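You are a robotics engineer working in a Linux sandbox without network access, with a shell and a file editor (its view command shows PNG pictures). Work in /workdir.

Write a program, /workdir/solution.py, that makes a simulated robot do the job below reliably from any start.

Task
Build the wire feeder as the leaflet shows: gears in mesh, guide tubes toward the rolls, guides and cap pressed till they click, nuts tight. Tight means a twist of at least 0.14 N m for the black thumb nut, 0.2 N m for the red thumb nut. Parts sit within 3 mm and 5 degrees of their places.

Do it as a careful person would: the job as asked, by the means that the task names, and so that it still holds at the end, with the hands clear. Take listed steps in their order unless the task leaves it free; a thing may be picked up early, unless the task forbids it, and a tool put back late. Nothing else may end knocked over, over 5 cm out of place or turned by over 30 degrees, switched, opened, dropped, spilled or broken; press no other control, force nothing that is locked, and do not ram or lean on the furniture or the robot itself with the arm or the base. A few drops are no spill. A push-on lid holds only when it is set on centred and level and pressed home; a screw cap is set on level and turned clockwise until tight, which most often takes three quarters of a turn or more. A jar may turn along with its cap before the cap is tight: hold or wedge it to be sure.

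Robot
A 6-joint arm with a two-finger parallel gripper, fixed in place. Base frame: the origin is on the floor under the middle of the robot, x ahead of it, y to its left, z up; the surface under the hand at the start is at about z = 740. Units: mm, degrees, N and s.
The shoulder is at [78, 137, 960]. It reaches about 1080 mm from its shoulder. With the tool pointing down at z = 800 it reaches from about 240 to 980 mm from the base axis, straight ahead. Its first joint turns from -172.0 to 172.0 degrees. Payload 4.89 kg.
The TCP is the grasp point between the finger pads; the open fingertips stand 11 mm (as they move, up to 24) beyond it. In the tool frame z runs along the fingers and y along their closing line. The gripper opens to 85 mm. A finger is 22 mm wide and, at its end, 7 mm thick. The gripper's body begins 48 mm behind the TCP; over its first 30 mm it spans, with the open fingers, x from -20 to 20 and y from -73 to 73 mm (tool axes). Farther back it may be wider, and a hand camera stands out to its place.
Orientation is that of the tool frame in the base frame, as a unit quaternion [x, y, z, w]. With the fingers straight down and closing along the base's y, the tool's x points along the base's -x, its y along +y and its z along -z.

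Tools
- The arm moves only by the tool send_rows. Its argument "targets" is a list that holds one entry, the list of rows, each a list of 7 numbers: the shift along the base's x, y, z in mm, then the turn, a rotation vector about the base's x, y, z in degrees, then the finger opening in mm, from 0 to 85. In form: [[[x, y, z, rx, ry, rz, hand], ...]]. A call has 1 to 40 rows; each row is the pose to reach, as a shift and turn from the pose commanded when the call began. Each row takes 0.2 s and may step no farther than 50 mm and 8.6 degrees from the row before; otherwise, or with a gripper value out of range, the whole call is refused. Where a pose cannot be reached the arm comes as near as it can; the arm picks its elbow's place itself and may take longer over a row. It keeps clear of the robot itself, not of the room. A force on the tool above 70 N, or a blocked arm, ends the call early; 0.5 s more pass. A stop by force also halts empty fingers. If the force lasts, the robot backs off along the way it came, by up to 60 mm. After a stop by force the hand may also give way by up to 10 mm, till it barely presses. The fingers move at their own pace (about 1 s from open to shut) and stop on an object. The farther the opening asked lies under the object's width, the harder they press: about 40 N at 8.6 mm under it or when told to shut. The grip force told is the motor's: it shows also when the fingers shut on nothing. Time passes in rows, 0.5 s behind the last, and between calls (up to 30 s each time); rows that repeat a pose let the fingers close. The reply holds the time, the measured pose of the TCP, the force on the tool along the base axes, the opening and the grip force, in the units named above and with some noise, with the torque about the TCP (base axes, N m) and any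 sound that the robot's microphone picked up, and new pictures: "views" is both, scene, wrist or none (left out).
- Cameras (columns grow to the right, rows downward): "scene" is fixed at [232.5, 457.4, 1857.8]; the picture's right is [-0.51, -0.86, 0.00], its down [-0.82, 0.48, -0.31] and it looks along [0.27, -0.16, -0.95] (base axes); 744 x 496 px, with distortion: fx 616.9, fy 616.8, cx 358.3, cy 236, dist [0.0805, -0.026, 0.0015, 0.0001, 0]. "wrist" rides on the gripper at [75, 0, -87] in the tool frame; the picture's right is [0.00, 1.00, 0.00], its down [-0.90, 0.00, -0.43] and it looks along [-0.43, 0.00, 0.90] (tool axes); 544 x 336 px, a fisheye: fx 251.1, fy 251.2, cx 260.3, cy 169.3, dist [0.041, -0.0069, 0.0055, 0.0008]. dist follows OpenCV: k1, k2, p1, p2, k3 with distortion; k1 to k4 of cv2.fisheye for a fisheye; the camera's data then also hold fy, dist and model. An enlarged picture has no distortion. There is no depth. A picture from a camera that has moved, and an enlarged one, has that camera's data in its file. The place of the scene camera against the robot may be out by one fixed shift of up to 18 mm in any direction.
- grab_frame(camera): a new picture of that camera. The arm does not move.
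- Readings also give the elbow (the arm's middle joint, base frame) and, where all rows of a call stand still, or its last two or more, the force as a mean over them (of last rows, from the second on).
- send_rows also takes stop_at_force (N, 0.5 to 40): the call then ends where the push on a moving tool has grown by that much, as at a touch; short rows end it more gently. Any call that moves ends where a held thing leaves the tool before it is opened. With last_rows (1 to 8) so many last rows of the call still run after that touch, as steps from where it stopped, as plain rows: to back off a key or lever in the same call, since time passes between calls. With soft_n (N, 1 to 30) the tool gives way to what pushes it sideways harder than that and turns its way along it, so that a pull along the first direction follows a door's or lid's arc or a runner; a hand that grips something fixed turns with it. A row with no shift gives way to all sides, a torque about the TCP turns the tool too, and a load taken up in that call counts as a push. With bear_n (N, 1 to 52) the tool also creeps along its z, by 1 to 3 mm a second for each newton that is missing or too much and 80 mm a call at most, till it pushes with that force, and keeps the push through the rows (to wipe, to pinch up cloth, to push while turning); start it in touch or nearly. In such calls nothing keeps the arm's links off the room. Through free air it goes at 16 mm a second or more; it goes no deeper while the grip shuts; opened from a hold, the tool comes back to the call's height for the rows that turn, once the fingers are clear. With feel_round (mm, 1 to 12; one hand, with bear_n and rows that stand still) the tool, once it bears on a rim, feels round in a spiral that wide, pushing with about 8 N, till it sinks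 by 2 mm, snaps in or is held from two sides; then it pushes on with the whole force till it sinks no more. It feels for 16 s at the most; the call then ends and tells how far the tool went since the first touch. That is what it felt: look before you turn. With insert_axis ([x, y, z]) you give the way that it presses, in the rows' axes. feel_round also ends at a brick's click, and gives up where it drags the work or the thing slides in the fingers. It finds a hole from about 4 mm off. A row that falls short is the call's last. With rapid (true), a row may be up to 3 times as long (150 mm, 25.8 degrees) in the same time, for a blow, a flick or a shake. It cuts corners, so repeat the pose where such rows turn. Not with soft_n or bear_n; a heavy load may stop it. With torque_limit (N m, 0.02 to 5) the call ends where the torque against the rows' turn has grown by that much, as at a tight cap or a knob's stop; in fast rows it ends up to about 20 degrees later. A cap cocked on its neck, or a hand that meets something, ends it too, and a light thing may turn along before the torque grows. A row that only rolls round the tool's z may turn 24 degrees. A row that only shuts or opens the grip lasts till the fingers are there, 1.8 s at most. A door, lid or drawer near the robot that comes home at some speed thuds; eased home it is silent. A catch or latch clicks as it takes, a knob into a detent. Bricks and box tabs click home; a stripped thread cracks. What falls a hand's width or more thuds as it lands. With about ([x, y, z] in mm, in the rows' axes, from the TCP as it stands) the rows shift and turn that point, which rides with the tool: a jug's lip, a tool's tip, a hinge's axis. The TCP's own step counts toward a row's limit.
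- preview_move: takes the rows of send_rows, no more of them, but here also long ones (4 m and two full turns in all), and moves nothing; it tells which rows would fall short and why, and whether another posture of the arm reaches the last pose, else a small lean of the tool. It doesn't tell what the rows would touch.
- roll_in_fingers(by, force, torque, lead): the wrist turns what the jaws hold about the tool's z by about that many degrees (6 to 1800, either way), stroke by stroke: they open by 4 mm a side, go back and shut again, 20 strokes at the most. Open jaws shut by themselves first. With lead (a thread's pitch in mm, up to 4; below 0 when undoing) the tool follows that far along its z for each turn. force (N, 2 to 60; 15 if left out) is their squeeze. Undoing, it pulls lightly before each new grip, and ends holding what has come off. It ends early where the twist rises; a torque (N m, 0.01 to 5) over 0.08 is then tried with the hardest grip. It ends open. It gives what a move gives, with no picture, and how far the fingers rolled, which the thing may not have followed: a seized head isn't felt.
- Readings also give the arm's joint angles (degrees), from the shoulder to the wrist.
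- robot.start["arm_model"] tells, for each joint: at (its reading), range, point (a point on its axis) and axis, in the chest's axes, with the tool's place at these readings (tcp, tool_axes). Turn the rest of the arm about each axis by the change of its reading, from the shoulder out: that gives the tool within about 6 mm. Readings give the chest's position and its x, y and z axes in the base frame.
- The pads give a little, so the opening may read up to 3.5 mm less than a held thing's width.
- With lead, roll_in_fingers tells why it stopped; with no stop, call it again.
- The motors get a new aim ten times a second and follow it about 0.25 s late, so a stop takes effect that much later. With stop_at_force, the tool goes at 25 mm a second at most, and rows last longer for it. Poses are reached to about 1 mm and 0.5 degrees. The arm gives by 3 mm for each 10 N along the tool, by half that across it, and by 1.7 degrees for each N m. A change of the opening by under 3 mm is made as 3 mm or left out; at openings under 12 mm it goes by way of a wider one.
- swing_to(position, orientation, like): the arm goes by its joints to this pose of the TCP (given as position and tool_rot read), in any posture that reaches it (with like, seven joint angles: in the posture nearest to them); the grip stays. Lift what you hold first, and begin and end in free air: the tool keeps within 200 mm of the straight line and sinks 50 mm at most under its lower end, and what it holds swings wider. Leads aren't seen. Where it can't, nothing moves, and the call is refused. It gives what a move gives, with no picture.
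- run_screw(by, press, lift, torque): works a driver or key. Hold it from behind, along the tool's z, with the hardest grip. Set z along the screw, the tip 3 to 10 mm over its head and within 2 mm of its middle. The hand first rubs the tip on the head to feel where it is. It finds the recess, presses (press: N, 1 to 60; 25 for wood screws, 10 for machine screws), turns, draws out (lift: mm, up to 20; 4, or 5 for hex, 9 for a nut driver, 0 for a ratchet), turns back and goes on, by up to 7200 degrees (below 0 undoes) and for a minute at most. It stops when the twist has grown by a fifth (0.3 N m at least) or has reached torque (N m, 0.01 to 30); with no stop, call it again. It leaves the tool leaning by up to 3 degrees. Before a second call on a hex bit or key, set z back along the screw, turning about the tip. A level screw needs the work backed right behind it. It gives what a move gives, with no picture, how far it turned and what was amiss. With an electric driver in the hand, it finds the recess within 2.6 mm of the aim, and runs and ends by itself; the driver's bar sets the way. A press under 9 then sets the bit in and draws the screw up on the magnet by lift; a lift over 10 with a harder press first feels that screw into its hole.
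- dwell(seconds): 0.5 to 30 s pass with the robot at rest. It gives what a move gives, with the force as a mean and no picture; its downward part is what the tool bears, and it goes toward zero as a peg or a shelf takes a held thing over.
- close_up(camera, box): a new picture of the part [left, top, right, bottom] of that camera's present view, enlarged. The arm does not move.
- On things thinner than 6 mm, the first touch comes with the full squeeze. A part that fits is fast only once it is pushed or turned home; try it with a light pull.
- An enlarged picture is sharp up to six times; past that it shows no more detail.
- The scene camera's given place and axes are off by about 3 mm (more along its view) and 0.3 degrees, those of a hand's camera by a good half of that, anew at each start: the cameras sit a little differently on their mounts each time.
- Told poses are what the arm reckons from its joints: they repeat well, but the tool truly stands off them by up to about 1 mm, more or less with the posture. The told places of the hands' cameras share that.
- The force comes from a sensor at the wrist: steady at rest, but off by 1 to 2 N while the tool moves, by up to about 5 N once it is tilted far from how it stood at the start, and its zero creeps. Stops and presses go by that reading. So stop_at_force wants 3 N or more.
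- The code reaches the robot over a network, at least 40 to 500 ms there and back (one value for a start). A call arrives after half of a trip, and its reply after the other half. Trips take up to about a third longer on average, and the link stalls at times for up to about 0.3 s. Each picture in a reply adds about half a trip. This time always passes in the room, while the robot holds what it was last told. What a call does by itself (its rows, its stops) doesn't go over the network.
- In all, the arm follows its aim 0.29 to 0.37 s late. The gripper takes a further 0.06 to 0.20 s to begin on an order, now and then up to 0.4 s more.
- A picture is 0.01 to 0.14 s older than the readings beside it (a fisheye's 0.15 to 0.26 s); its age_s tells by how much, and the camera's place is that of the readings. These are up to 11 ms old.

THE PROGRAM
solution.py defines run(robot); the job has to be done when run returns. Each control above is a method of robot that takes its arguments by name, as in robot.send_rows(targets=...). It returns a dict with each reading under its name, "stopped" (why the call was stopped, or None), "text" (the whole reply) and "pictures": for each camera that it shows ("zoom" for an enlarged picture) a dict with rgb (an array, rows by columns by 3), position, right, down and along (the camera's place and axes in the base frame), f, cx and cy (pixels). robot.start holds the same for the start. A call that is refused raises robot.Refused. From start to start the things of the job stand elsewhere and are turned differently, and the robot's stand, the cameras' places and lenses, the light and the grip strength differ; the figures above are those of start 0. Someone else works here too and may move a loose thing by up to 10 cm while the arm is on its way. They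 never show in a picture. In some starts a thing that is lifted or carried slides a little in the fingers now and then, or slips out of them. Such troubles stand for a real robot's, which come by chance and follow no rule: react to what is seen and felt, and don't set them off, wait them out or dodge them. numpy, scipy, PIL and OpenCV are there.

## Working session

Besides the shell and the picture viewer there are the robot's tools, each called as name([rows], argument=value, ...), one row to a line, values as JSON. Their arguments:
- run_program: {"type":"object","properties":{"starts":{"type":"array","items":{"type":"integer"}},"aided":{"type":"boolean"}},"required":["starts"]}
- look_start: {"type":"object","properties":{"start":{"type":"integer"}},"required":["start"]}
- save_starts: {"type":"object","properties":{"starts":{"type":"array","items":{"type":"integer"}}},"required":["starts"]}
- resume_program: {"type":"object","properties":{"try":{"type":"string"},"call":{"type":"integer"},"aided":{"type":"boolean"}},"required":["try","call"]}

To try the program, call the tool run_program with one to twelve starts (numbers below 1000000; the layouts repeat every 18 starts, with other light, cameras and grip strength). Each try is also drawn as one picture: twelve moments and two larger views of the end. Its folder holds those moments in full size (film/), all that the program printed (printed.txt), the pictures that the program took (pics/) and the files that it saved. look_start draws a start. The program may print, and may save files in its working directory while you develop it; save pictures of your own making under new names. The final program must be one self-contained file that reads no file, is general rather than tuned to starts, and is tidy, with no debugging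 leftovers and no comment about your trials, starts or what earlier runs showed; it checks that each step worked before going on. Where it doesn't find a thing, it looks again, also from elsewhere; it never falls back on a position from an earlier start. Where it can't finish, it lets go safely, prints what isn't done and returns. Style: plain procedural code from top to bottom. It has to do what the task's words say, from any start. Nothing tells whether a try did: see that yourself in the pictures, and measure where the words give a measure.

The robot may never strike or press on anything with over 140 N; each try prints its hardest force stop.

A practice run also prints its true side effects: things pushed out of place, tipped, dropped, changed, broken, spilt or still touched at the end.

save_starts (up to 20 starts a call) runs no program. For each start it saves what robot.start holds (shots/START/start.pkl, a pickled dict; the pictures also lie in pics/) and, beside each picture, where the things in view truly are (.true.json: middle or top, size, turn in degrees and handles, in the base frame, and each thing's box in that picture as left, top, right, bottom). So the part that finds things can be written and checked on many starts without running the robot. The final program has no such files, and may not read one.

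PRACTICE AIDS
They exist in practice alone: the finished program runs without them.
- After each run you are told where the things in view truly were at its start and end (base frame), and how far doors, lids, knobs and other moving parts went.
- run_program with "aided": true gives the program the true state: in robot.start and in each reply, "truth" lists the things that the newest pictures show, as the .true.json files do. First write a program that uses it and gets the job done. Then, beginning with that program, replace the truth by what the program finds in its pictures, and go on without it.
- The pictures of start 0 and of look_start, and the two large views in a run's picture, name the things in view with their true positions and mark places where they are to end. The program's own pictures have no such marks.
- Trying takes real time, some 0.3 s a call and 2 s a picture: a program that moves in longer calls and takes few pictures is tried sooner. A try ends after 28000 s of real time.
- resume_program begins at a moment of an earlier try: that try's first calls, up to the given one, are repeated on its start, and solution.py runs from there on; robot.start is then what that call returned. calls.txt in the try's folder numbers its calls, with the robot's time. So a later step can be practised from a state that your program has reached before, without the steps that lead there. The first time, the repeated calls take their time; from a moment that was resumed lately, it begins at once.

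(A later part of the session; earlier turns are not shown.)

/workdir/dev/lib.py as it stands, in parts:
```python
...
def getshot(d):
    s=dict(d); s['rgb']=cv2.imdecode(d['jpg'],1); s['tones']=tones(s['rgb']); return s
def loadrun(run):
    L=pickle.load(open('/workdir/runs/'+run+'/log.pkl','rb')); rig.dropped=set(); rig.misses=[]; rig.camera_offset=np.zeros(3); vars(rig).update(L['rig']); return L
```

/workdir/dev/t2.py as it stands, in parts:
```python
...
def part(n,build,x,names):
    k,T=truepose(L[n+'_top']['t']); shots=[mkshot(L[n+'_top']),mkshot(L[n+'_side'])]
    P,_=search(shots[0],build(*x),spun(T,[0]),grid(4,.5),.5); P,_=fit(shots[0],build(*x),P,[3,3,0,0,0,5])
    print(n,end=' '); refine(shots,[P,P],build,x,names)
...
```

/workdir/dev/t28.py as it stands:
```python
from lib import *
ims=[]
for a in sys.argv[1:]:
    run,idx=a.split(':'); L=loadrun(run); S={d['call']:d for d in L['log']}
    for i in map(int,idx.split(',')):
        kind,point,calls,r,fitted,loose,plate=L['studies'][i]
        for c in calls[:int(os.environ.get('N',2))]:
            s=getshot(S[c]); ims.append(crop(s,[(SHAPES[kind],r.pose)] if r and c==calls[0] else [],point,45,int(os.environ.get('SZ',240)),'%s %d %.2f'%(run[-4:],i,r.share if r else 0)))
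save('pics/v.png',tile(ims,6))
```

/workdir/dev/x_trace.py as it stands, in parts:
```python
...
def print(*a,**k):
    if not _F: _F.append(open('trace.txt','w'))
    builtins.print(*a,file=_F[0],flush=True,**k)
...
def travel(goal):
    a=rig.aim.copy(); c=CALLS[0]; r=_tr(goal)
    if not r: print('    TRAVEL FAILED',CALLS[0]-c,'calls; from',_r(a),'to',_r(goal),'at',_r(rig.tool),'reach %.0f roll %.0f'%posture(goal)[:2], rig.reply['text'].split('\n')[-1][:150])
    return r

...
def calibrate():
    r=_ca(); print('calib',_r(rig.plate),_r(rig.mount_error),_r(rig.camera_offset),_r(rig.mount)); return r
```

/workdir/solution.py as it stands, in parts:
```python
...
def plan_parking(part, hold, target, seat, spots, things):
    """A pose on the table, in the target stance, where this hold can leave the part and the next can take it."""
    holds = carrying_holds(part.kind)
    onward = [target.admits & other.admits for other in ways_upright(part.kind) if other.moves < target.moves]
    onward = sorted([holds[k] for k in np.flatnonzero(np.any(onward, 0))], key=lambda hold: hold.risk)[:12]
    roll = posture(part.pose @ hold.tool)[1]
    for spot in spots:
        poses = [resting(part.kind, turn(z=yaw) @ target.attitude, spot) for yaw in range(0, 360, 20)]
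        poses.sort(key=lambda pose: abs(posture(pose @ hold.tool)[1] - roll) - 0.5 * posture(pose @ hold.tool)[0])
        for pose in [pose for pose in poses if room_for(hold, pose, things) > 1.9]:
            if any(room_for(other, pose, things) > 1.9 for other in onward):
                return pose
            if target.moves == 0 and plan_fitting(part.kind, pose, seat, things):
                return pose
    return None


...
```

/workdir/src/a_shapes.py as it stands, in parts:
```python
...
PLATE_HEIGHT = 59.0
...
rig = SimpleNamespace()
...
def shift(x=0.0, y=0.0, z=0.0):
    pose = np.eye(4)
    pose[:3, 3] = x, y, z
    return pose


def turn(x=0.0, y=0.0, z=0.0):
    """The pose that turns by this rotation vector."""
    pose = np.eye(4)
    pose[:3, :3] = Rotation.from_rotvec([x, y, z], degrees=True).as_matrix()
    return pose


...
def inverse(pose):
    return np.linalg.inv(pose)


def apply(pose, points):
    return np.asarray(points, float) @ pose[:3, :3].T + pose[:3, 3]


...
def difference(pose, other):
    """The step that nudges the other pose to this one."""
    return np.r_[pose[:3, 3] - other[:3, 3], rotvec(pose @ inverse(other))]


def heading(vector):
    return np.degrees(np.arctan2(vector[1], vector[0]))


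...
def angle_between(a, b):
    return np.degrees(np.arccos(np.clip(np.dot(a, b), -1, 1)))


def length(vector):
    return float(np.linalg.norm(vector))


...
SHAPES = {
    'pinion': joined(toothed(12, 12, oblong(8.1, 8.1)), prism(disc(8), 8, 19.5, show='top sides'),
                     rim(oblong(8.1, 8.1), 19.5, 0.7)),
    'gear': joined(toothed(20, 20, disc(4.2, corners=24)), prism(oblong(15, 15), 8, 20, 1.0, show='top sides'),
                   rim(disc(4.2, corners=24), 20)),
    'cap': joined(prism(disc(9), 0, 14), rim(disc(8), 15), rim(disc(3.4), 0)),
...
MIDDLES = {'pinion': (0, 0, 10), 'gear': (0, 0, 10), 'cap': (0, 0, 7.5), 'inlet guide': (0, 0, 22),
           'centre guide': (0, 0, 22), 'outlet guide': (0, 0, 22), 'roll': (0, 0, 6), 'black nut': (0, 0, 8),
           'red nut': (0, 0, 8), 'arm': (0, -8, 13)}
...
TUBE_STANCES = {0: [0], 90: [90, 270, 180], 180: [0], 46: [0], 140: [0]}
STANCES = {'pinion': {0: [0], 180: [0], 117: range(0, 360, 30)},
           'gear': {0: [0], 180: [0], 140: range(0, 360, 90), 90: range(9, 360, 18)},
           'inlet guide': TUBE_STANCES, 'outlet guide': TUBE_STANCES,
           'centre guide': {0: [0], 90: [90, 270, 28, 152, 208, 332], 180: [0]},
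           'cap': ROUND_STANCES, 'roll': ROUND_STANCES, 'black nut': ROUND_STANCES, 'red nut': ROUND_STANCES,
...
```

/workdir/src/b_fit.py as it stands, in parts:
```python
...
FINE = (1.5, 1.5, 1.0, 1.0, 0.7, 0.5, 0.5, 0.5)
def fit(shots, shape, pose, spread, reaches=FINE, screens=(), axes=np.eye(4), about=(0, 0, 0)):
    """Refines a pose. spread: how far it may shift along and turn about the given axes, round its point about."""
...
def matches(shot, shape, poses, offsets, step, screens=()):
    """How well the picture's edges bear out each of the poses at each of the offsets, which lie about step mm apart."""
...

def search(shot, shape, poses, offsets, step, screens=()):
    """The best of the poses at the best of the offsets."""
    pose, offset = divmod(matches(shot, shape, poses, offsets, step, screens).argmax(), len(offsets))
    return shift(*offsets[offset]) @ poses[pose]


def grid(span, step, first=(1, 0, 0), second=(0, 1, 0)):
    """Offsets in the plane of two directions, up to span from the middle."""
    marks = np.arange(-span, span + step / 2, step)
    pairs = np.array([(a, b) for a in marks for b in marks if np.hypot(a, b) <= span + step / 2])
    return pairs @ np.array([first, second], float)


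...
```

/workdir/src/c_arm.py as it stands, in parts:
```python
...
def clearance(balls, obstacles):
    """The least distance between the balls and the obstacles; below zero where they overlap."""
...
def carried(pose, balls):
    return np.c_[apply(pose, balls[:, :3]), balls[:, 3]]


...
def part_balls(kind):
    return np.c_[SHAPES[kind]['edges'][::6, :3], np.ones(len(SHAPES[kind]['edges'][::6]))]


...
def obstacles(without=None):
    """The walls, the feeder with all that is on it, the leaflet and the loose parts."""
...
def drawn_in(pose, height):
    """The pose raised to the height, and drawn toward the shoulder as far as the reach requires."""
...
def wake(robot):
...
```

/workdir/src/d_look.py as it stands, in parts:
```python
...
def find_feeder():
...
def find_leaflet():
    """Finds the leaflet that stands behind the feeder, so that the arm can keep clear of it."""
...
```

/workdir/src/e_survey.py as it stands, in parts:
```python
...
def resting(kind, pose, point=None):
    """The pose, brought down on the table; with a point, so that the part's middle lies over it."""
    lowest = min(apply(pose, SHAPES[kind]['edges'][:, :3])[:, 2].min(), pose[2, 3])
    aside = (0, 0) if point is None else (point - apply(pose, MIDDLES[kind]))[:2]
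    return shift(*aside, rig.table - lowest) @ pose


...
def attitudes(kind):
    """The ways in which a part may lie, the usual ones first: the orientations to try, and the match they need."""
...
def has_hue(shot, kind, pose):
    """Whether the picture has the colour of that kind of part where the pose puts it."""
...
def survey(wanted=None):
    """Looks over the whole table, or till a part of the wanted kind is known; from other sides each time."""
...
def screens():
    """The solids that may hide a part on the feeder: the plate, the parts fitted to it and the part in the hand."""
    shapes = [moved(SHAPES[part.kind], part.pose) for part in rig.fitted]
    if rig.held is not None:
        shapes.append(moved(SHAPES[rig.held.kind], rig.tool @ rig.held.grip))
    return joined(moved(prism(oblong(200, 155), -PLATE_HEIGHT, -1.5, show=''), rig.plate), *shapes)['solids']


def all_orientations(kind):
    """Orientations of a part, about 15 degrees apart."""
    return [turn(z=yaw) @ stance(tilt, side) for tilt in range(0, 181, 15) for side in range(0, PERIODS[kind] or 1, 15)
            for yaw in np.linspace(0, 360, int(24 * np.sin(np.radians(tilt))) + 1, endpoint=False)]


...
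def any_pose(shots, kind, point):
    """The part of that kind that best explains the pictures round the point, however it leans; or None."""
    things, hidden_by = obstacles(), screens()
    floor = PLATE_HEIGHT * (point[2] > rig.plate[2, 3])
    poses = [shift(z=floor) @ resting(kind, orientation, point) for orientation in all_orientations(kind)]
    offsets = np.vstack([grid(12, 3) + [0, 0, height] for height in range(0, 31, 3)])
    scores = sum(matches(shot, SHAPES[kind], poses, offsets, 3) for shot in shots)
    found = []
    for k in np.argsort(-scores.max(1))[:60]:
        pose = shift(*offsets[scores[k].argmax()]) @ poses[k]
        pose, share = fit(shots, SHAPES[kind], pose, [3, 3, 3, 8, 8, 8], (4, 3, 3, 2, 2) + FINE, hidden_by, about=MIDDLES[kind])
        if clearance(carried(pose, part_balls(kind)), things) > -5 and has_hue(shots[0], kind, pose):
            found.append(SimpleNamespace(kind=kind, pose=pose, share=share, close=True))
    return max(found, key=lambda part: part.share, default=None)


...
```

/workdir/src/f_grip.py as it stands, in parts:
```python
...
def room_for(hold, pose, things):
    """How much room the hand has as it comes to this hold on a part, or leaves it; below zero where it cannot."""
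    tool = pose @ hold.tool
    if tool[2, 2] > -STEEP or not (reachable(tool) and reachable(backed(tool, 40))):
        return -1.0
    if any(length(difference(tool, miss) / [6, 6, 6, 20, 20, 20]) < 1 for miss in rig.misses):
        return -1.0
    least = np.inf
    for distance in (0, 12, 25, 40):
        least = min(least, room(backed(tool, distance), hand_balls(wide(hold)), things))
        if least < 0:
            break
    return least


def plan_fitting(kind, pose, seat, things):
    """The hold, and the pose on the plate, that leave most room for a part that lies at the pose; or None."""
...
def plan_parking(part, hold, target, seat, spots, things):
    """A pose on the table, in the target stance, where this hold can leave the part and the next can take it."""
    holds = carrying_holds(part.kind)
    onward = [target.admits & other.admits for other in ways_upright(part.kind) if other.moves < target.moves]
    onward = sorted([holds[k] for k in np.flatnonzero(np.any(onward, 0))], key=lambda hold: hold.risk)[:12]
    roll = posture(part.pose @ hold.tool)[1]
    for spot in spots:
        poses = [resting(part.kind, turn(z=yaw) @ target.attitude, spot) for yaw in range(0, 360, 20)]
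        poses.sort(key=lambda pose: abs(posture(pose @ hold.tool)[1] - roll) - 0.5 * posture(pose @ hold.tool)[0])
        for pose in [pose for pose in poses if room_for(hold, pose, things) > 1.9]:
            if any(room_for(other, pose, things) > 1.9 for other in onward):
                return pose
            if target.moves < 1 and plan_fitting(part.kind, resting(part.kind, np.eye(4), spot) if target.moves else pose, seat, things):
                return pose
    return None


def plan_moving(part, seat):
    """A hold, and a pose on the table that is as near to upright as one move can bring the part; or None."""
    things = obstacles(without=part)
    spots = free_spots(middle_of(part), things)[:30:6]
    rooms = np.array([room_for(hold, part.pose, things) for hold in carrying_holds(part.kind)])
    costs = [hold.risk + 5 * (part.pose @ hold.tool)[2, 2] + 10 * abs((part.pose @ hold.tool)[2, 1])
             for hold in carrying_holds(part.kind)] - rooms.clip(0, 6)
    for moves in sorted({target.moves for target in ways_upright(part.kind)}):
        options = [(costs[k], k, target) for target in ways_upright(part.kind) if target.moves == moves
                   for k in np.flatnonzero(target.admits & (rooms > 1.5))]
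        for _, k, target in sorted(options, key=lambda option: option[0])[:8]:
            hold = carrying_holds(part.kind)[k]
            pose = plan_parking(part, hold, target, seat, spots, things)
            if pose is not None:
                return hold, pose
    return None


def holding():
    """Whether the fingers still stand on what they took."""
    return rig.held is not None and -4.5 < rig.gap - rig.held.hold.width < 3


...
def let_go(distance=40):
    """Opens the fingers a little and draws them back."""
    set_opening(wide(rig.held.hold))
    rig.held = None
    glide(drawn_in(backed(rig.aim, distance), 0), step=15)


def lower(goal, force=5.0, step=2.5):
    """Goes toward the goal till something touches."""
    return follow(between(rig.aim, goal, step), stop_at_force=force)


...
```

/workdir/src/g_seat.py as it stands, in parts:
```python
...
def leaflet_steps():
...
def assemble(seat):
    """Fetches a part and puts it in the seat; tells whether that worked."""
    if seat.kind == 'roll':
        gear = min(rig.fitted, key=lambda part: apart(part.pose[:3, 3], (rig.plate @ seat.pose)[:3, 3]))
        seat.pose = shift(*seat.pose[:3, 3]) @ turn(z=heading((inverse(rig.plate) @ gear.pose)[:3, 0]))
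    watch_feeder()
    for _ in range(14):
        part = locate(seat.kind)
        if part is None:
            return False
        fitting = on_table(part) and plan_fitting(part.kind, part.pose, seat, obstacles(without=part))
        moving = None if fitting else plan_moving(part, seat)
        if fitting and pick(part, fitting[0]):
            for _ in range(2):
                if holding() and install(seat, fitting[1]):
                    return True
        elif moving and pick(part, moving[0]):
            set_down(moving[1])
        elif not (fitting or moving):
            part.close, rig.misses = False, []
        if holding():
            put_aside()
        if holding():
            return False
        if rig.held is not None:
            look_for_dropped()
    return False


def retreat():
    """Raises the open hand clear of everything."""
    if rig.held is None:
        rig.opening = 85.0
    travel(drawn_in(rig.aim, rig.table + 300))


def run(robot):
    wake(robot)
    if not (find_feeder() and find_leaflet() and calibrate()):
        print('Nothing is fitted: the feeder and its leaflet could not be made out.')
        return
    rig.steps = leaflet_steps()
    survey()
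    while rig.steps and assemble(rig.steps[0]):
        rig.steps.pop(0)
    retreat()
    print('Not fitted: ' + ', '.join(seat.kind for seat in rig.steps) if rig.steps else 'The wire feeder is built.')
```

```bash
cd /workdir && python3 - <<'EOF'
def sub(f,a,b,n=1):
    s=open(f).read(); assert s.count(a)>=1,(f,a); open(f,'w').write(s.replace(a,b) if n==0 else s.replace(a,b,n))
sub('src/f_grip.py','''            if target.moves < 1 and plan_fitting(part.kind, resting(part.kind, np.eye(4), spot) if target.moves else pose, seat, things):
''','''            if target.moves == 0 and plan_fitting(part.kind, pose, seat, things):
''')
EOF
cat > dev/t30.py <<'EOF'
from lib import *
def any_pose2(shots, kind, point):
    things, hidden_by, shape = obstacles(), screens(), SHAPES[kind]
    floor = PLATE_HEIGHT * (point[2] > rig.plate[2, 3])
    poses = [shift(z=floor) @ resting(kind, orientation, point) for orientation in all_orientations(kind)]
    offsets = np.vstack([grid(12, 3) + [0, 0, height] for height in range(0, 31, 3)])
    scores = sum(matches(shot, shape, poses, offsets, 3) for shot in shots)
    found = []
    turns = [turn(x, y, z) for x in (-7, 0, 7) for y in (-7, 0, 7) for z in (-7, 0, 7)]
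    nearby = np.vstack([grid(3, 1.5) + [0, 0, height] for height in np.arange(-3, 4, 1.5)])
    middle = shift(*MIDDLES[kind])
    for k in np.argsort(-scores.max(1))[:NC]:
        pose = shift(*offsets[scores[k].argmax()]) @ poses[k]
        close = [pose @ middle @ one @ inverse(middle) for one in turns]
        a, b = divmod(sum(matches(shot, shape, close, nearby, 1.5) for shot in shots).argmax(), len(nearby))
        pose, share = fit(shots, shape, shift(*nearby[b]) @ close[a], [3, 3, 3, 8, 8, 8], (2, 2) + FINE, hidden_by, about=MIDDLES[kind])
        if clearance(carried(pose, part_balls(kind)), things) > -5 and has_hue(shots[0], kind, pose):
            found.append(SimpleNamespace(kind=kind, pose=pose, share=share, close=True,rank=len(found)))
    return max(found, key=lambda part: part.share, default=None)
NC=int(os.environ.get('NC',60))
for run in sys.argv[1:]:
    run,*idx=run.split(':')
    L=loadrun(run); S={d['call']:d for d in L['log']}
    for i,(kind,point,calls,r,fitted,loose,plate) in enumerate(L['studies']):
        if idx and str(i) not in idx[0].split(','): continue
        if not idx and r and r.share>0.7: continue
        rig.fitted,rig.loose,rig.plate,rig.held=fitted,[p for p in loose],plate,None
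        t=time.time(); q=any_pose2([getshot(S[c]) for c in calls],kind,point)
        print(run,i,kind,len(calls),'old %.2f'%(r.share if r else 0),'new',q and ('%.2f'%q.share,q.rank,'tilt %.0f'%angle_between(q.pose[:3,2],[0,0,1]),apply(q.pose,MIDDLES[kind])-point),'%.0fs'%(time.time()-t),flush=True)
EOF
python3 dev/t30.py 031_start13 031_start9 031_start11 031_start6
```

```text
031_start13 0 pinion 3 old 0.40 new ('0.40', 4, 'tilt 93', array([12.94,  3.26,  3.8 ])) 25s
031_start13 1 pinion 3 old 0.44 new ('0.81', 53, 'tilt 116', array([ 2.65, -6.52,  0.77])) 25s
031_start9 5 roll 3 old 0.42 new ('0.41', 1, 'tilt 91', array([-12.81,  -8.82,   5.73])) 23s
031_start11 4 inlet guide 3 old 0.38 new ('0.38', 13, 'tilt 168', array([-6.38, 12.35, 32.97])) 71s
031_start11 6 centre guide 3 old 0.29 new ('0.29', 20, 'tilt 90', array([10.15, -3.15, -8.71])) 36s
031_start6 4 inlet guide 3 old 0.30 new ('0.30', 43, 'tilt 77', array([ 4.68,  4.39, 14.23])) 69s
031_start6 11 black nut 3 old 0.28 new ('0.29', 7, 'tilt 61', array([-2.21, 13.86, 20.62])) 9s
```

```bash
cd /workdir && N=3 SZ=260 python3 dev/t28.py 031_start13:0,1,2 031_start9:5 && python3 - <<'EOF'
import sys; sys.path.insert(0,'dev')
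from lib import *
L=loadrun('031_start13')
for s in L['studies'][:3]: print(s[1], apply(s[3].pose,MIDDLES['pinion']))
EOF
```

```text
[838.96 214.04 750.42] [833.28 209.97 760.7 ]
[838.35 214.89 750.42] [841.13 208.33 749.89]
[837.49 214.46 750.42] [841.01 208.36 751.53]
```

View /workdir/pics/v.png

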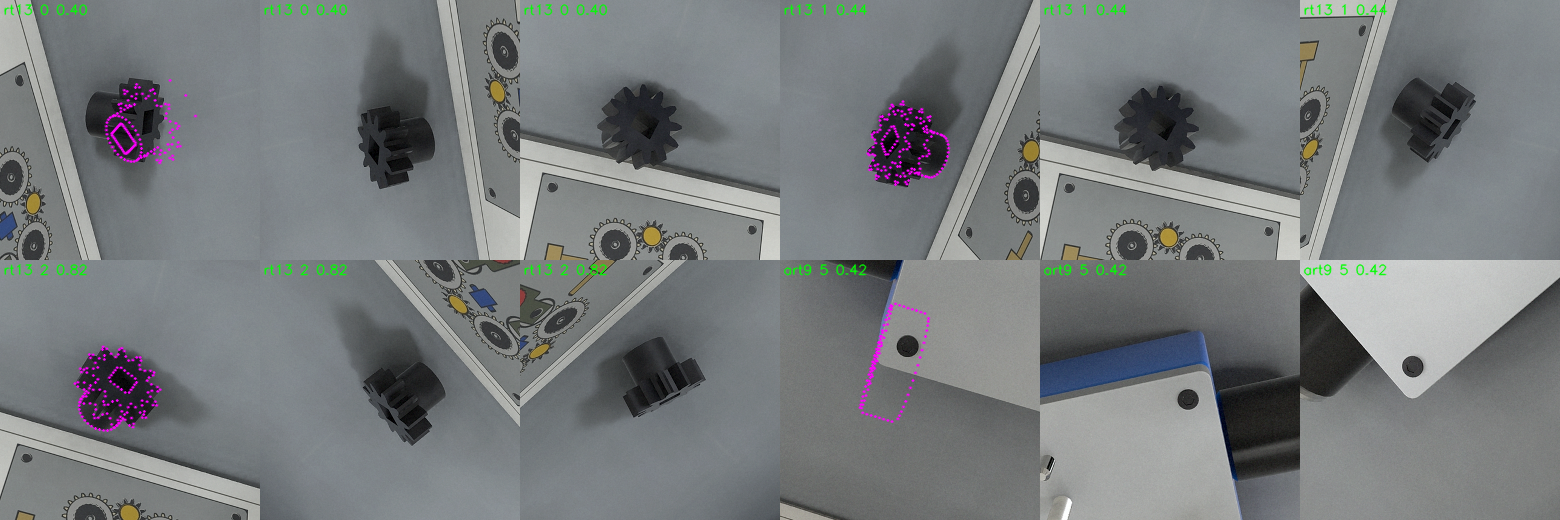

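```bash
cd /workdir && python3 - <<'EOF'
import sys; sys.path.insert(0,'dev')
from lib import *
import glob
for run in sorted(glob.glob('runs/031*')):
    L=loadrun(run[5:])
    for s in L['studies']:
        if s[3] and s[3].share>0.55:
            R=s[3].pose; print(run,s[0],'%.2f'%s[3].share,'tilt %.1f side %.1f'%(angle_between(R[:3,2],[0,0,1]),heading(-R[2,:2])), 'low %.1f'%(apply(R,SHAPES[s[0]]['edges'][:,:3])[:,2].min()-rig.table))
EOF
grep -n "locate (pinion)\|locate (gear)" runs/031_start*/trace.txt | cut -c1-170
```

```text
runs/031_start11 pinion 0.94 tilt 0.1 side 139.3 low 59.1
runs/031_start11 gear 0.88 tilt 0.2 side -82.4 low 59.0
runs/031_start11 gear 0.89 tilt 0.2 side 62.2 low 59.0
runs/031_start11 cap 0.87 tilt 0.3 side 127.8 low 59.1
runs/031_start11 inlet guide 0.95 tilt 89.9 side 179.5 low 1.0
runs/031_start11 centre guide 0.93 tilt 89.3 side 37.4 low 0.6
runs/031_start11 centre guide 0.95 tilt 89.5 side 37.9 low 1.3
runs/031_start11 centre guide 0.97 tilt 89.6 side 37.8 low 1.0
runs/031_start11 centre guide 0.96 tilt 89.4 side 38.2 low 1.0
runs/031_start11 centre guide 0.98 tilt 90.3 side 37.9 low 1.0
runs/031_start11 centre guide 0.94 tilt 89.3 side 37.4 low 0.8
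runs/031_start11 centre guide 0.97 tilt 90.1 side 37.9 low 1.3
runs/031_start11 centre guide 0.96 tilt 89.0 side 37.2 low 0.8
runs/031_start11 centre guide 0.98 tilt 90.0 side 38.1 low 1.0
runs/031_start11 centre guide 0.93 tilt 89.2 side 37.8 low 0.6
runs/031_start13 pinion 0.82 tilt 116.8 side -13.8 low 1.7
runs/031_start13 pinion 0.74 tilt 116.7 side 74.8 low 1.2
runs/031_start13 pinion 0.80 tilt 116.2 side 75.0 low 1.1
runs/031_start13 pinion 0.75 tilt 116.8 side 74.9 low 1.0
runs/031_start13 pinion 0.78 tilt 116.5 side 75.2 low 1.3
runs/031_start13 pinion 0.77 tilt 116.6 side 74.8 low 1.2
runs/031_start13 pinion 0.80 tilt 116.5 side 75.0 low 1.2
runs/031_start6 pinion 0.90 tilt 0.0 side 107.6 low 59.2
runs/031_start6 gear 0.81 tilt 0.2 side -73.1 low 59.1
runs/031_start6 gear 0.88 tilt 0.2 side -103.7 low 58.9
runs/031_start6 cap 0.85 tilt 0.1 side 169.4 low 58.7
runs/031_start6 inlet guide 0.86 tilt 89.7 side 179.8 low 1.2
runs/031_start6 centre guide 0.96 tilt 0.1 side -21.5 low 59.1
runs/031_start6 outlet guide 0.86 tilt 103.5 side -81.1 low 59.6
runs/031_start6 roll 0.92 tilt 0.3 side 91.2 low 59.5
runs/031_start6 roll 0.86 tilt 0.4 side -175.1 low 58.9
runs/031_start6 black nut 0.80 tilt 90.4 side 1.7 low 1.8
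runs/031_start6 arm 0.79 tilt 0.6 side -31.7 low 97.8
runs/031_start6 arm 0.77 tilt 90.1 side 0.3 low 58.7
runs/031_start6 red nut 0.89 tilt 179.7 side -77.7 low 58.6
runs/031_start6 red nut 0.82 tilt 179.6 side -100.4 low 58.7
runs/031_start6 red nut 0.85 tilt 179.5 side -158.8 low 58.5
runs/031_start9 pinion 0.90 tilt 0.3 side 82.3 low 59.1
runs/031_start9 gear 0.94 tilt 179.8 side 85.0 low 59.2
runs/031_start9 gear 0.85 tilt 0.2 side 91.5 low 59.3
runs/031_start9 cap 0.83 tilt 89.8 side -2.6 low 59.5
runs/031_start9 outlet guide 0.84 tilt 90.2 side -179.6 low 59.0
runs/031_start9 roll 0.87 tilt 90.1 side 103.7 low 1.2
runs/031_start9 roll 0.91 tilt 90.0 side 35.6 low 59.4
runs/031_start9 black nut 0.81 tilt 90.4 side -6.1 low 59.0
runs/031_start9 black nut 0.81 tilt 179.7 side -150.4 low 59.0
runs/031_start11/trace.txt:7:#35 t102  locate (pinion) -> <kind=pinion pose=P(497.5 139.4 739.3|0.0 0.0 57.4) share=0.92 close=True> 
runs/031_start11/trace.txt:11:#43 t122  locate (pinion) -> <kind=pinion pose=P(480.1 90.6 739.3|0.0 0.0 53.3) share=0.91 close=True> cpu15
runs/031_start11/trace.txt:19:#66 t207  locate (pinion) -> <kind=pinion pose=P(681.3 191.3 798.5|0.0 -0.2 89.8) share=0.94 close=True> 
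runs/031_start11/trace.txt:25:#77 t250  locate (pinion) -> <kind=pinion pose=P(544.1 85.0 739.3|0.0 0.0 80.0) share=1.00 close=True> 
runs/031_start11/trace.txt:36:#95 t279  locate (gear) -> <kind=gear pose=P(447.8 227.1 739.3|0.0 0.0 72.0) share=0.97 close=True> 
runs/031_start11/trace.txt:44:#119 t330  locate (gear) -> <kind=gear pose=P(605.0 187.7 798.3|0.2 -0.0 -27.5) share=0.88 close=True> 
runs/031_start11/trace.txt:50:#130 t378  locate (gear) -> <kind=gear pose=P(544.1 85.0 739.3|0.0 0.0 -40.0) share=1.00 close=True> 
runs/031_start11/trace.txt:61:#147 t402  locate (gear) -> <kind=gear pose=P(508.2 549.7 739.3|0.0 0.0 9.3) share=0.99 close=True> 
runs/031_start11/trace.txt:69:#171 t454  locate (gear) -> <kind=gear pose=P(620.2 327.9 798.3|-0.2 -0.1 137.2) share=0.89 close=True> 
runs/031_start11/trace.txt:75:#183 t509  locate (gear) -> <kind=gear pose=P(545.2 445.0 739.3|0.0 0.0 140.0) share=1.00 close=True> 
runs/031_start13/trace.txt:10:#41 t120  locate (pinion) -> <kind=pinion pose=P(801.4 219.4 738.4|0.0 0.0 61.4) share=0.92 close=True> cpu5
runs/031_start13/trace.txt:30:#108 t476  locate (pinion) -> <kind=pinion pose=P(832.3 210.4 756.0|27.6 113.5 0.2) share=0.82 close=True> cpu229
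runs/031_start13/trace.txt:36:#120 t522  locate (pinion) -> <kind=pinion pose=P(789.3 77.7 751.9|-36.5 88.2 58.1) share=1.00 close=True> 
runs/031_start13/trace.txt:41:#131 t554  locate (pinion) -> <kind=pinion pose=P(793.2 83.6 755.5|-108.3 44.0 -8.7) share=0.74 close=True> cpu30
runs/031_start13/trace.txt:47:#142 t596  locate (pinion) -> <kind=pinion pose=P(789.3 77.7 751.9|-83.3 34.5 -11.8) share=1.00 close=True> 
runs/031_start13/trace.txt:52:#154 t633  locate (pinion) -> <kind=pinion pose=P(793.4 84.0 755.3|-107.6 44.4 -9.4) share=0.80 close=True> cpu30
runs/031_start13/trace.txt:58:#165 t675  locate (pinion) -> <kind=pinion pose=P(789.3 77.7 751.9|-83.3 34.5 -11.8) share=1.00 close=True> 
runs/031_start13/trace.txt:63:#177 t711  locate (pinion) -> <kind=pinion pose=P(793.8 84.6 755.3|-107.9 45.3 -9.6) share=0.75 close=True> cpu30
runs/031_start13/trace.txt:69:#188 t754  locate (pinion) -> <kind=pinion pose=P(789.3 77.7 751.9|-83.3 34.5 -11.8) share=1.00 close=True> 
runs/031_start13/trace.txt:74:#200 t790  locate (pinion) -> <kind=pinion pose=P(793.0 84.2 755.6|-108.0 44.3 -9.4) share=0.78 close=True> cpu30
runs/031_start13/trace.txt:80:#211 t832  locate (pinion) -> <kind=pinion pose=P(789.3 77.7 751.9|-83.3 34.5 -11.8) share=1.00 close=True> 
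runs/031_start13/trace.txt:85:#223 t868  locate (pinion) -> <kind=pinion pose=P(793.4 84.9 755.4|-107.7 45.2 -9.5) share=0.77 close=True> cpu30
runs/031_start13/trace.txt:91:#234 t911  locate (pinion) -> <kind=pinion pose=P(789.3 77.7 751.9|-83.3 34.5 -11.8) share=1.00 close=True> 
runs/031_start13/trace.txt:96:#246 t948  locate (pinion) -> <kind=pinion pose=P(793.9 84.2 755.5|-107.9 44.4 -9.2) share=0.80 close=True> cpu30
runs/031_start6/trace.txt:9:#37 t114  locate (pinion) -> <kind=pinion pose=P(775.9 529.1 738.6|0.0 0.0 41.9) share=0.85 close=True> cpu7
runs/031_start6/trace.txt:17:#60 t200  locate (pinion) -> <kind=pinion pose=P(782.5 272.8 797.8|0.0 -0.0 179.4) share=0.90 close=True> 
runs/031_start6/trace.txt:23:#72 t246  locate (pinion) -> <kind=pinion pose=P(794.6 15.2 738.6|0.0 0.0 160.0) share=1.00 close=True> 
runs/031_start6/trace.txt:33:#90 t278  locate (gear) -> <kind=gear pose=P(749.8 604.7 738.6|0.0 0.0 62.0) share=0.86 close=True> 
runs/031_start6/trace.txt:39:#101 t298  locate (gear) -> <kind=gear pose=P(614.8 575.2 738.6|0.0 0.0 60.0) share=1.00 close=True> 
runs/031_start6/trace.txt:47:#125 t353  locate (gear) -> <kind=gear pose=P(800.3 260.3 797.7|0.2 -0.0 -44.9) share=0.81 close=True> 
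runs/031_start6/trace.txt:53:#136 t403  locate (gear) -> <kind=gear pose=P(794.6 15.2 738.6|0.0 0.0 -60.0) share=1.00 close=True> 
runs/031_start6/trace.txt:63:#153 t430  locate (gear) -> <kind=gear pose=P(562.9 487.1 738.6|0.0 0.0 78.9) share=0.93 close=True> 
runs/031_start6/trace.txt:71:#177 t488  locate (gear) -> <kind=gear pose=P(774.2 374.6 797.6|0.2 0.0 48.1) share=0.88 close=True> 
runs/031_start6/trace.txt:77:#188 t540  locate (gear) -> <kind=gear pose=P(594.7 475.2 738.6|0.0 0.0 60.0) share=1.00 close=True> 
runs/031_start9/trace.txt:7:#35 t98  locate (pinion) -> <kind=pinion pose=P(853.6 343.0 738.7|0.0 0.0 53.2) share=0.91 close=True> 
runs/031_start9/trace.txt:15:#58 t164  locate (pinion) -> <kind=pinion pose=P(705.1 386.5 797.8|-0.3 0.0 0.9) share=0.90 close=True> 
runs/031_start9/trace.txt:21:#69 t207  locate (pinion) -> <kind=pinion pose=P(564.8 314.8 738.7|0.0 0.0 0.0) share=1.00 close=True> 
runs/031_start9/trace.txt:33:#87 t233  locate (gear) -> <kind=gear pose=P(577.3 415.9 738.7|0.0 0.0 77.7) share=0.99 close=True> 
runs/031_start9/trace.txt:41:#111 t282  locate (gear) -> <kind=gear pose=P(751.4 317.9 817.9|-117.6 136.1 -0.2) share=0.94 close=True> 
runs/031_start9/trace.txt:47:#123 t337  locate (gear) -> <kind=gear pose=P(559.8 323.4 760.4|73.2 -95.4 119.3) share=1.00 close=True> 
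runs/031_start9/trace.txt:53:#134 t359  locate (gear) -> <kind=gear pose=P(564.8 314.8 738.7|0.0 0.0 160.0) share=1.00 close=True> 
runs/031_start9/trace.txt:55:#137 t365  locate (gear) -> <kind=gear pose=P(565.5 316.6 738.7|0.0 0.0 177.5) share=1.00 close=True> 
runs/031_start9/trace.txt:65:#154 t392  locate (gear) -> <kind=gear pose=P(643.4 509.8 738.7|0.0 0.0 83.8) share=0.98 close=True> 
runs/031_start9/trace.txt:73:#178 t442  locate (gear) -> <kind=gear pose=P(723.0 276.9 798.1|-0.1 -0.3 136.6) share=0.85 close=True> 
runs/031_start9/trace.txt:79:#190 t496  locate (gear) -> <kind=gear pose=P(564.8 274.8 738.7|0.0 0.0 140.0) share=1.00 close=True> 
```

```bash
cd /workdir && python3 - <<'EOF'
def sub(f,a,b,n=1):
    s=open(f).read(); assert s.count(a)>=1,(f,a); open(f,'w').write(s.replace(a,b) if n==0 else s.replace(a,b,n))
sub('src/a_shapes.py',"117: range(0, 360, 30)}","117: range(15, 360, 30)}")
sub('src/a_shapes.py',"[90, 270, 28, 152, 208, 332]","[90, 270, 37, 143, 217, 323]")
EOF
cat > dev/t30.py <<'EOF'
from lib import *
def best_matches(shots, shape, poses, offsets, step, count):
    scores = sum(matches(shot, shape, poses, offsets, step) for shot in shots)
    return [shift(*offsets[scores[k].argmax()]) @ poses[k] for k in np.argsort(-scores.max(1))[:count]]
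def any_pose2(shots, kind, point):
    things, hidden_by, shape = obstacles(), screens(), SHAPES[kind]
    floor = shift(z=PLATE_HEIGHT * (point[2] > rig.plate[2, 3]))
    usual = [floor @ resting(kind, orientation, point) for way, _ in attitudes(kind) for orientation in way]
    others = [floor @ resting(kind, orientation, point) for orientation in all_orientations(kind)]
    raised = np.vstack([grid(12, 3) + [0, 0, height] for height in range(0, 31, 3)])
    found = []
    t=time.time()
    A=best_matches(shots, shape, usual, grid(13.5, 1.5), 1.5, 10); t1=time.time()-t
    for pose in A + best_matches(shots, shape, others, raised, 3, 60):
        pose, share = fit(shots, shape, pose, [3, 3, 3, 8, 8, 8], (4,3,3,2, 2) + FINE, hidden_by, about=MIDDLES[kind])
        if clearance(carried(pose, part_balls(kind)), things) > -5 and has_hue(shots[0], kind, pose):
            found.append(SimpleNamespace(kind=kind, pose=pose, share=share, close=True,rank=(len(found),round(t1))))
    return max(found, key=lambda part: part.share, default=None)
for run in sys.argv[1:]:
    run,*idx=run.split(':')
    L=loadrun(run); S={d['call']:d for d in L['log']}
    for i,(kind,point,calls,r,fitted,loose,plate) in enumerate(L['studies']):
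        if idx and str(i) not in idx[0].split(','): continue
        if not idx and r and r.share>0.7: continue
        rig.fitted,rig.loose,rig.plate,rig.held=fitted,[p for p in loose],plate,None
        t=time.time(); q=any_pose2([getshot(S[c]) for c in calls],kind,point)
        print(run,i,kind,len(calls),'old %.2f'%(r.share if r else 0),'new',q and ('%.2f'%q.share,q.rank,'tilt %.0f'%angle_between(q.pose[:3,2],[0,0,1]),apply(q.pose,MIDDLES[kind])-point),'%.0fs'%(time.time()-t),flush=True)
EOF
python3 dev/t30.py 031_start13:0,1,2,3 031_start11:0,4,5,7 031_start9:1,5
```

```text
031_start13 0 pinion 3 old 0.40 new ('0.80', (0, 1), 'tilt 117', array([ 1.85, -5.65,  0.5 ])) 19s
031_start13 1 pinion 3 old 0.44 new ('0.82', (6, 1), 'tilt 116', array([ 2.64, -6.54,  0.75])) 19s
031_start13 2 pinion 3 old 0.82 new ('0.82', (13, 1), 'tilt 117', array([ 3.52, -6.1 ,  1.11])) 19s
031_start13 3 pinion 3 old 0.74 new ('0.75', (3, 1), 'tilt 117', array([ 1.23, -0.52,  0.59])) 19s
031_start11 0 pinion 3 old 0.94 new ('0.94', (31, 1), 'tilt 0', array([ 2.38, -1.61, -4.85])) 20s
031_start11 4 inlet guide 3 old 0.38 new ('0.38', (22, 3), 'tilt 168', array([-6.39, 12.33, 33.06])) 73s
031_start11 5 inlet guide 3 old 0.95 new ('0.95', (21, 4), 'tilt 90', array([-3.95, -6.28, -5.08])) 71s
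031_start11 7 centre guide 3 old 0.93 new ('0.93', (34, 2), 'tilt 89', array([-3.21, -3.62, -1.2 ])) 34s
031_start9 1 gear 3 old 0.94 new ('0.94', (33, 4), 'tilt 180', array([-0.58, -3.43, -4.8 ])) 30s
031_start9 5 roll 3 old 0.42 new ('0.42', (35, 2), 'tilt 90', array([-9.57, -8.92,  5.52])) 20s
```

```bash
cd /workdir && python3 - <<'EOF'
def sub(f,a,b,n=1):
    s=open(f).read(); assert s.count(a)>=1,(f,a); open(f,'w').write(s.replace(a,b) if n==0 else s.replace(a,b,n))
sub('src/b_fit.py','''def search(shot, shape, poses, offsets, step, screens=()):
    """The best of the poses at the best of the offsets."""
    pose, offset = divmod(matches(shot, shape, poses, offsets, step, screens).argmax(), len(offsets))
    return shift(*offsets[offset]) @ poses[pose]
''','''def best_matches(shots, shape, poses, offsets, step, screens=()):
    """Each of the poses at the best of the offsets; the best first."""
    scores = sum(matches(shot, shape, poses, offsets, step, screens) for shot in shots)
    return [shift(*offsets[scores[k].argmax()]) @ poses[k] for k in np.argsort(-scores.max(1), kind='stable')]


def search(shot, shape, poses, offsets, step, screens=()):
    return best_matches([shot], shape, poses, offsets, step, screens)[0]
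''')
sub('src/e_survey.py','''    things, hidden_by = obstacles(), screens()
    floor = PLATE_HEIGHT * (point[2] > rig.plate[2, 3])
    poses = [shift(z=floor) @ resting(kind, orientation, point) for orientation in all_orientations(kind)]
    offsets = np.vstack([grid(12, 3) + [0, 0, height] for height in range(0, 31, 3)])
    scores = sum(matches(shot, SHAPES[kind], poses, offsets, 3) for shot in shots)
    found = []
    for k in np.argsort(-scores.max(1))[:60]:
        pose = shift(*offsets[scores[k].argmax()]) @ poses[k]
        pose, share = fit(shots, SHAPES[kind], pose, [3, 3, 3, 8, 8, 8], (4, 3, 3, 2, 2) + FINE, hidden_by, about=MIDDLES[kind])
''','''    shape, things, hidden_by = SHAPES[kind], obstacles(), screens()
    floor = shift(z=PLATE_HEIGHT * (point[2] > rig.plate[2, 3]))
    lying = [floor @ resting(kind, orientation, point) for way, _ in attitudes(kind) for orientation in way]
    leaning = [floor @ resting(kind, orientation, point) for orientation in all_orientations(kind)]
    raised = np.vstack([grid(12, 3) + [0, 0, height] for height in range(0, 31, 3)])
    guesses = best_matches(shots, shape, lying, grid(13.5, 1.5), 1.5)[:10]
    guesses += best_matches(shots, shape, leaning, raised, 3)[:60]
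    found = []
    for guess in guesses:
        pose, share = fit(shots, shape, guess, [3, 3, 3, 8, 8, 8], (4, 3, 3, 2, 2) + FINE, hidden_by, about=MIDDLES[kind])
''')
sub('src/f_grip.py','''        return -1.0
    if any(length(difference(tool, miss) / [6, 6, 6, 20, 20, 20]) < 1 for miss in rig.misses):
        return -1.0
''','''        return -10.0
    if any(length(difference(tool, miss) / [6, 6, 6, 20, 20, 20]) < 1 for miss in rig.misses):
        return -10.0
''')
sub('src/f_grip.py','        if least < 0:\n            break','        if least < -1:\n            break')
sub('src/f_grip.py','''def plan_moving(part, seat):
    """A hold, and a pose on the table that is as near to upright as one move can bring the part; or None."""''','''def plan_moving(part, seat, margin):
    """A hold with that much room, and a pose on the table as near to upright as one move can bring the part; or None."""''')
sub('src/f_grip.py','(rooms > 1.5))]','(rooms > margin))]')
sub('src/g_seat.py','moving = None if fitting else plan_moving(part, seat)','moving = None if fitting else plan_moving(part, seat, 1.5) or plan_moving(part, seat, -1.0)')
s=open('src/g_seat.py').read()
s=s[:s.index('def retreat():')]+'''def retreat():
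    """Sets down what may still be in the fingers, and raises the open hand clear of everything."""
    if holding():
        lower(shift(z=rig.table - rig.aim[2, 3]) @ rig.aim, step=5)
        let_go()
    rig.opening = 85.0
    travel(drawn_in(rig.aim, rig.table + 300))


def run(robot):
    wake(robot)
    rig.steps = leaflet_steps()
    try:
        if find_feeder() and find_leaflet() and calibrate():
            survey()
            while rig.steps and assemble(rig.steps[0]):
                rig.steps.pop(0)
        else:
            print('The feeder and its leaflet could not be made out.')
    except robot.Refused as refusal:
        print(f'A move was refused: {refusal}')
    retreat()
    print('Not fitted: ' + ', '.join(seat.kind for seat in rig.steps) if rig.steps else 'The wire feeder is built.')
'''
open('src/g_seat.py','w').write(s)
EOF
cat dev/t29.py; python3 dev/build.py dev/x_trace.py dev/x_main.py
```

```text
from lib import *
L=loadrun('031_start11'); vars(rig).update(pickle.loads(L['states'][max(L['states'])]))
kind,point,calls,part,fitted,loose,plate=L['studies'][-1]
rig.loose=[p for p in loose if p.kind!=kind]; print(apply(inverse(rig.plate),middle_of(part)),(inverse(rig.plate)@part.pose)[:3,:3],(inverse(rig.plate)@rig.leaflet)[:3,3])
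R=[]
for h in carrying_holds(kind):
    T=part.pose@h.tool
    if T[2,2]<-STEEP and reachable(T):
        B=np.vstack([carried(T,hand_balls(wide(h))),posture(T)[3]]); O=obstacles()
        R.append((room(T,hand_balls(wide(h)),O),clearance(B,O[2:3]),clearance(B,leaflet_blocks(rig.leaflet)),(B[:,2]-B[:,3]).min()-rig.table,h.width,h.risk,np.degrees(np.arccos(-T[2,2])),T[2,1]))
print(np.array(sorted(R)[::-1][:8]))
```

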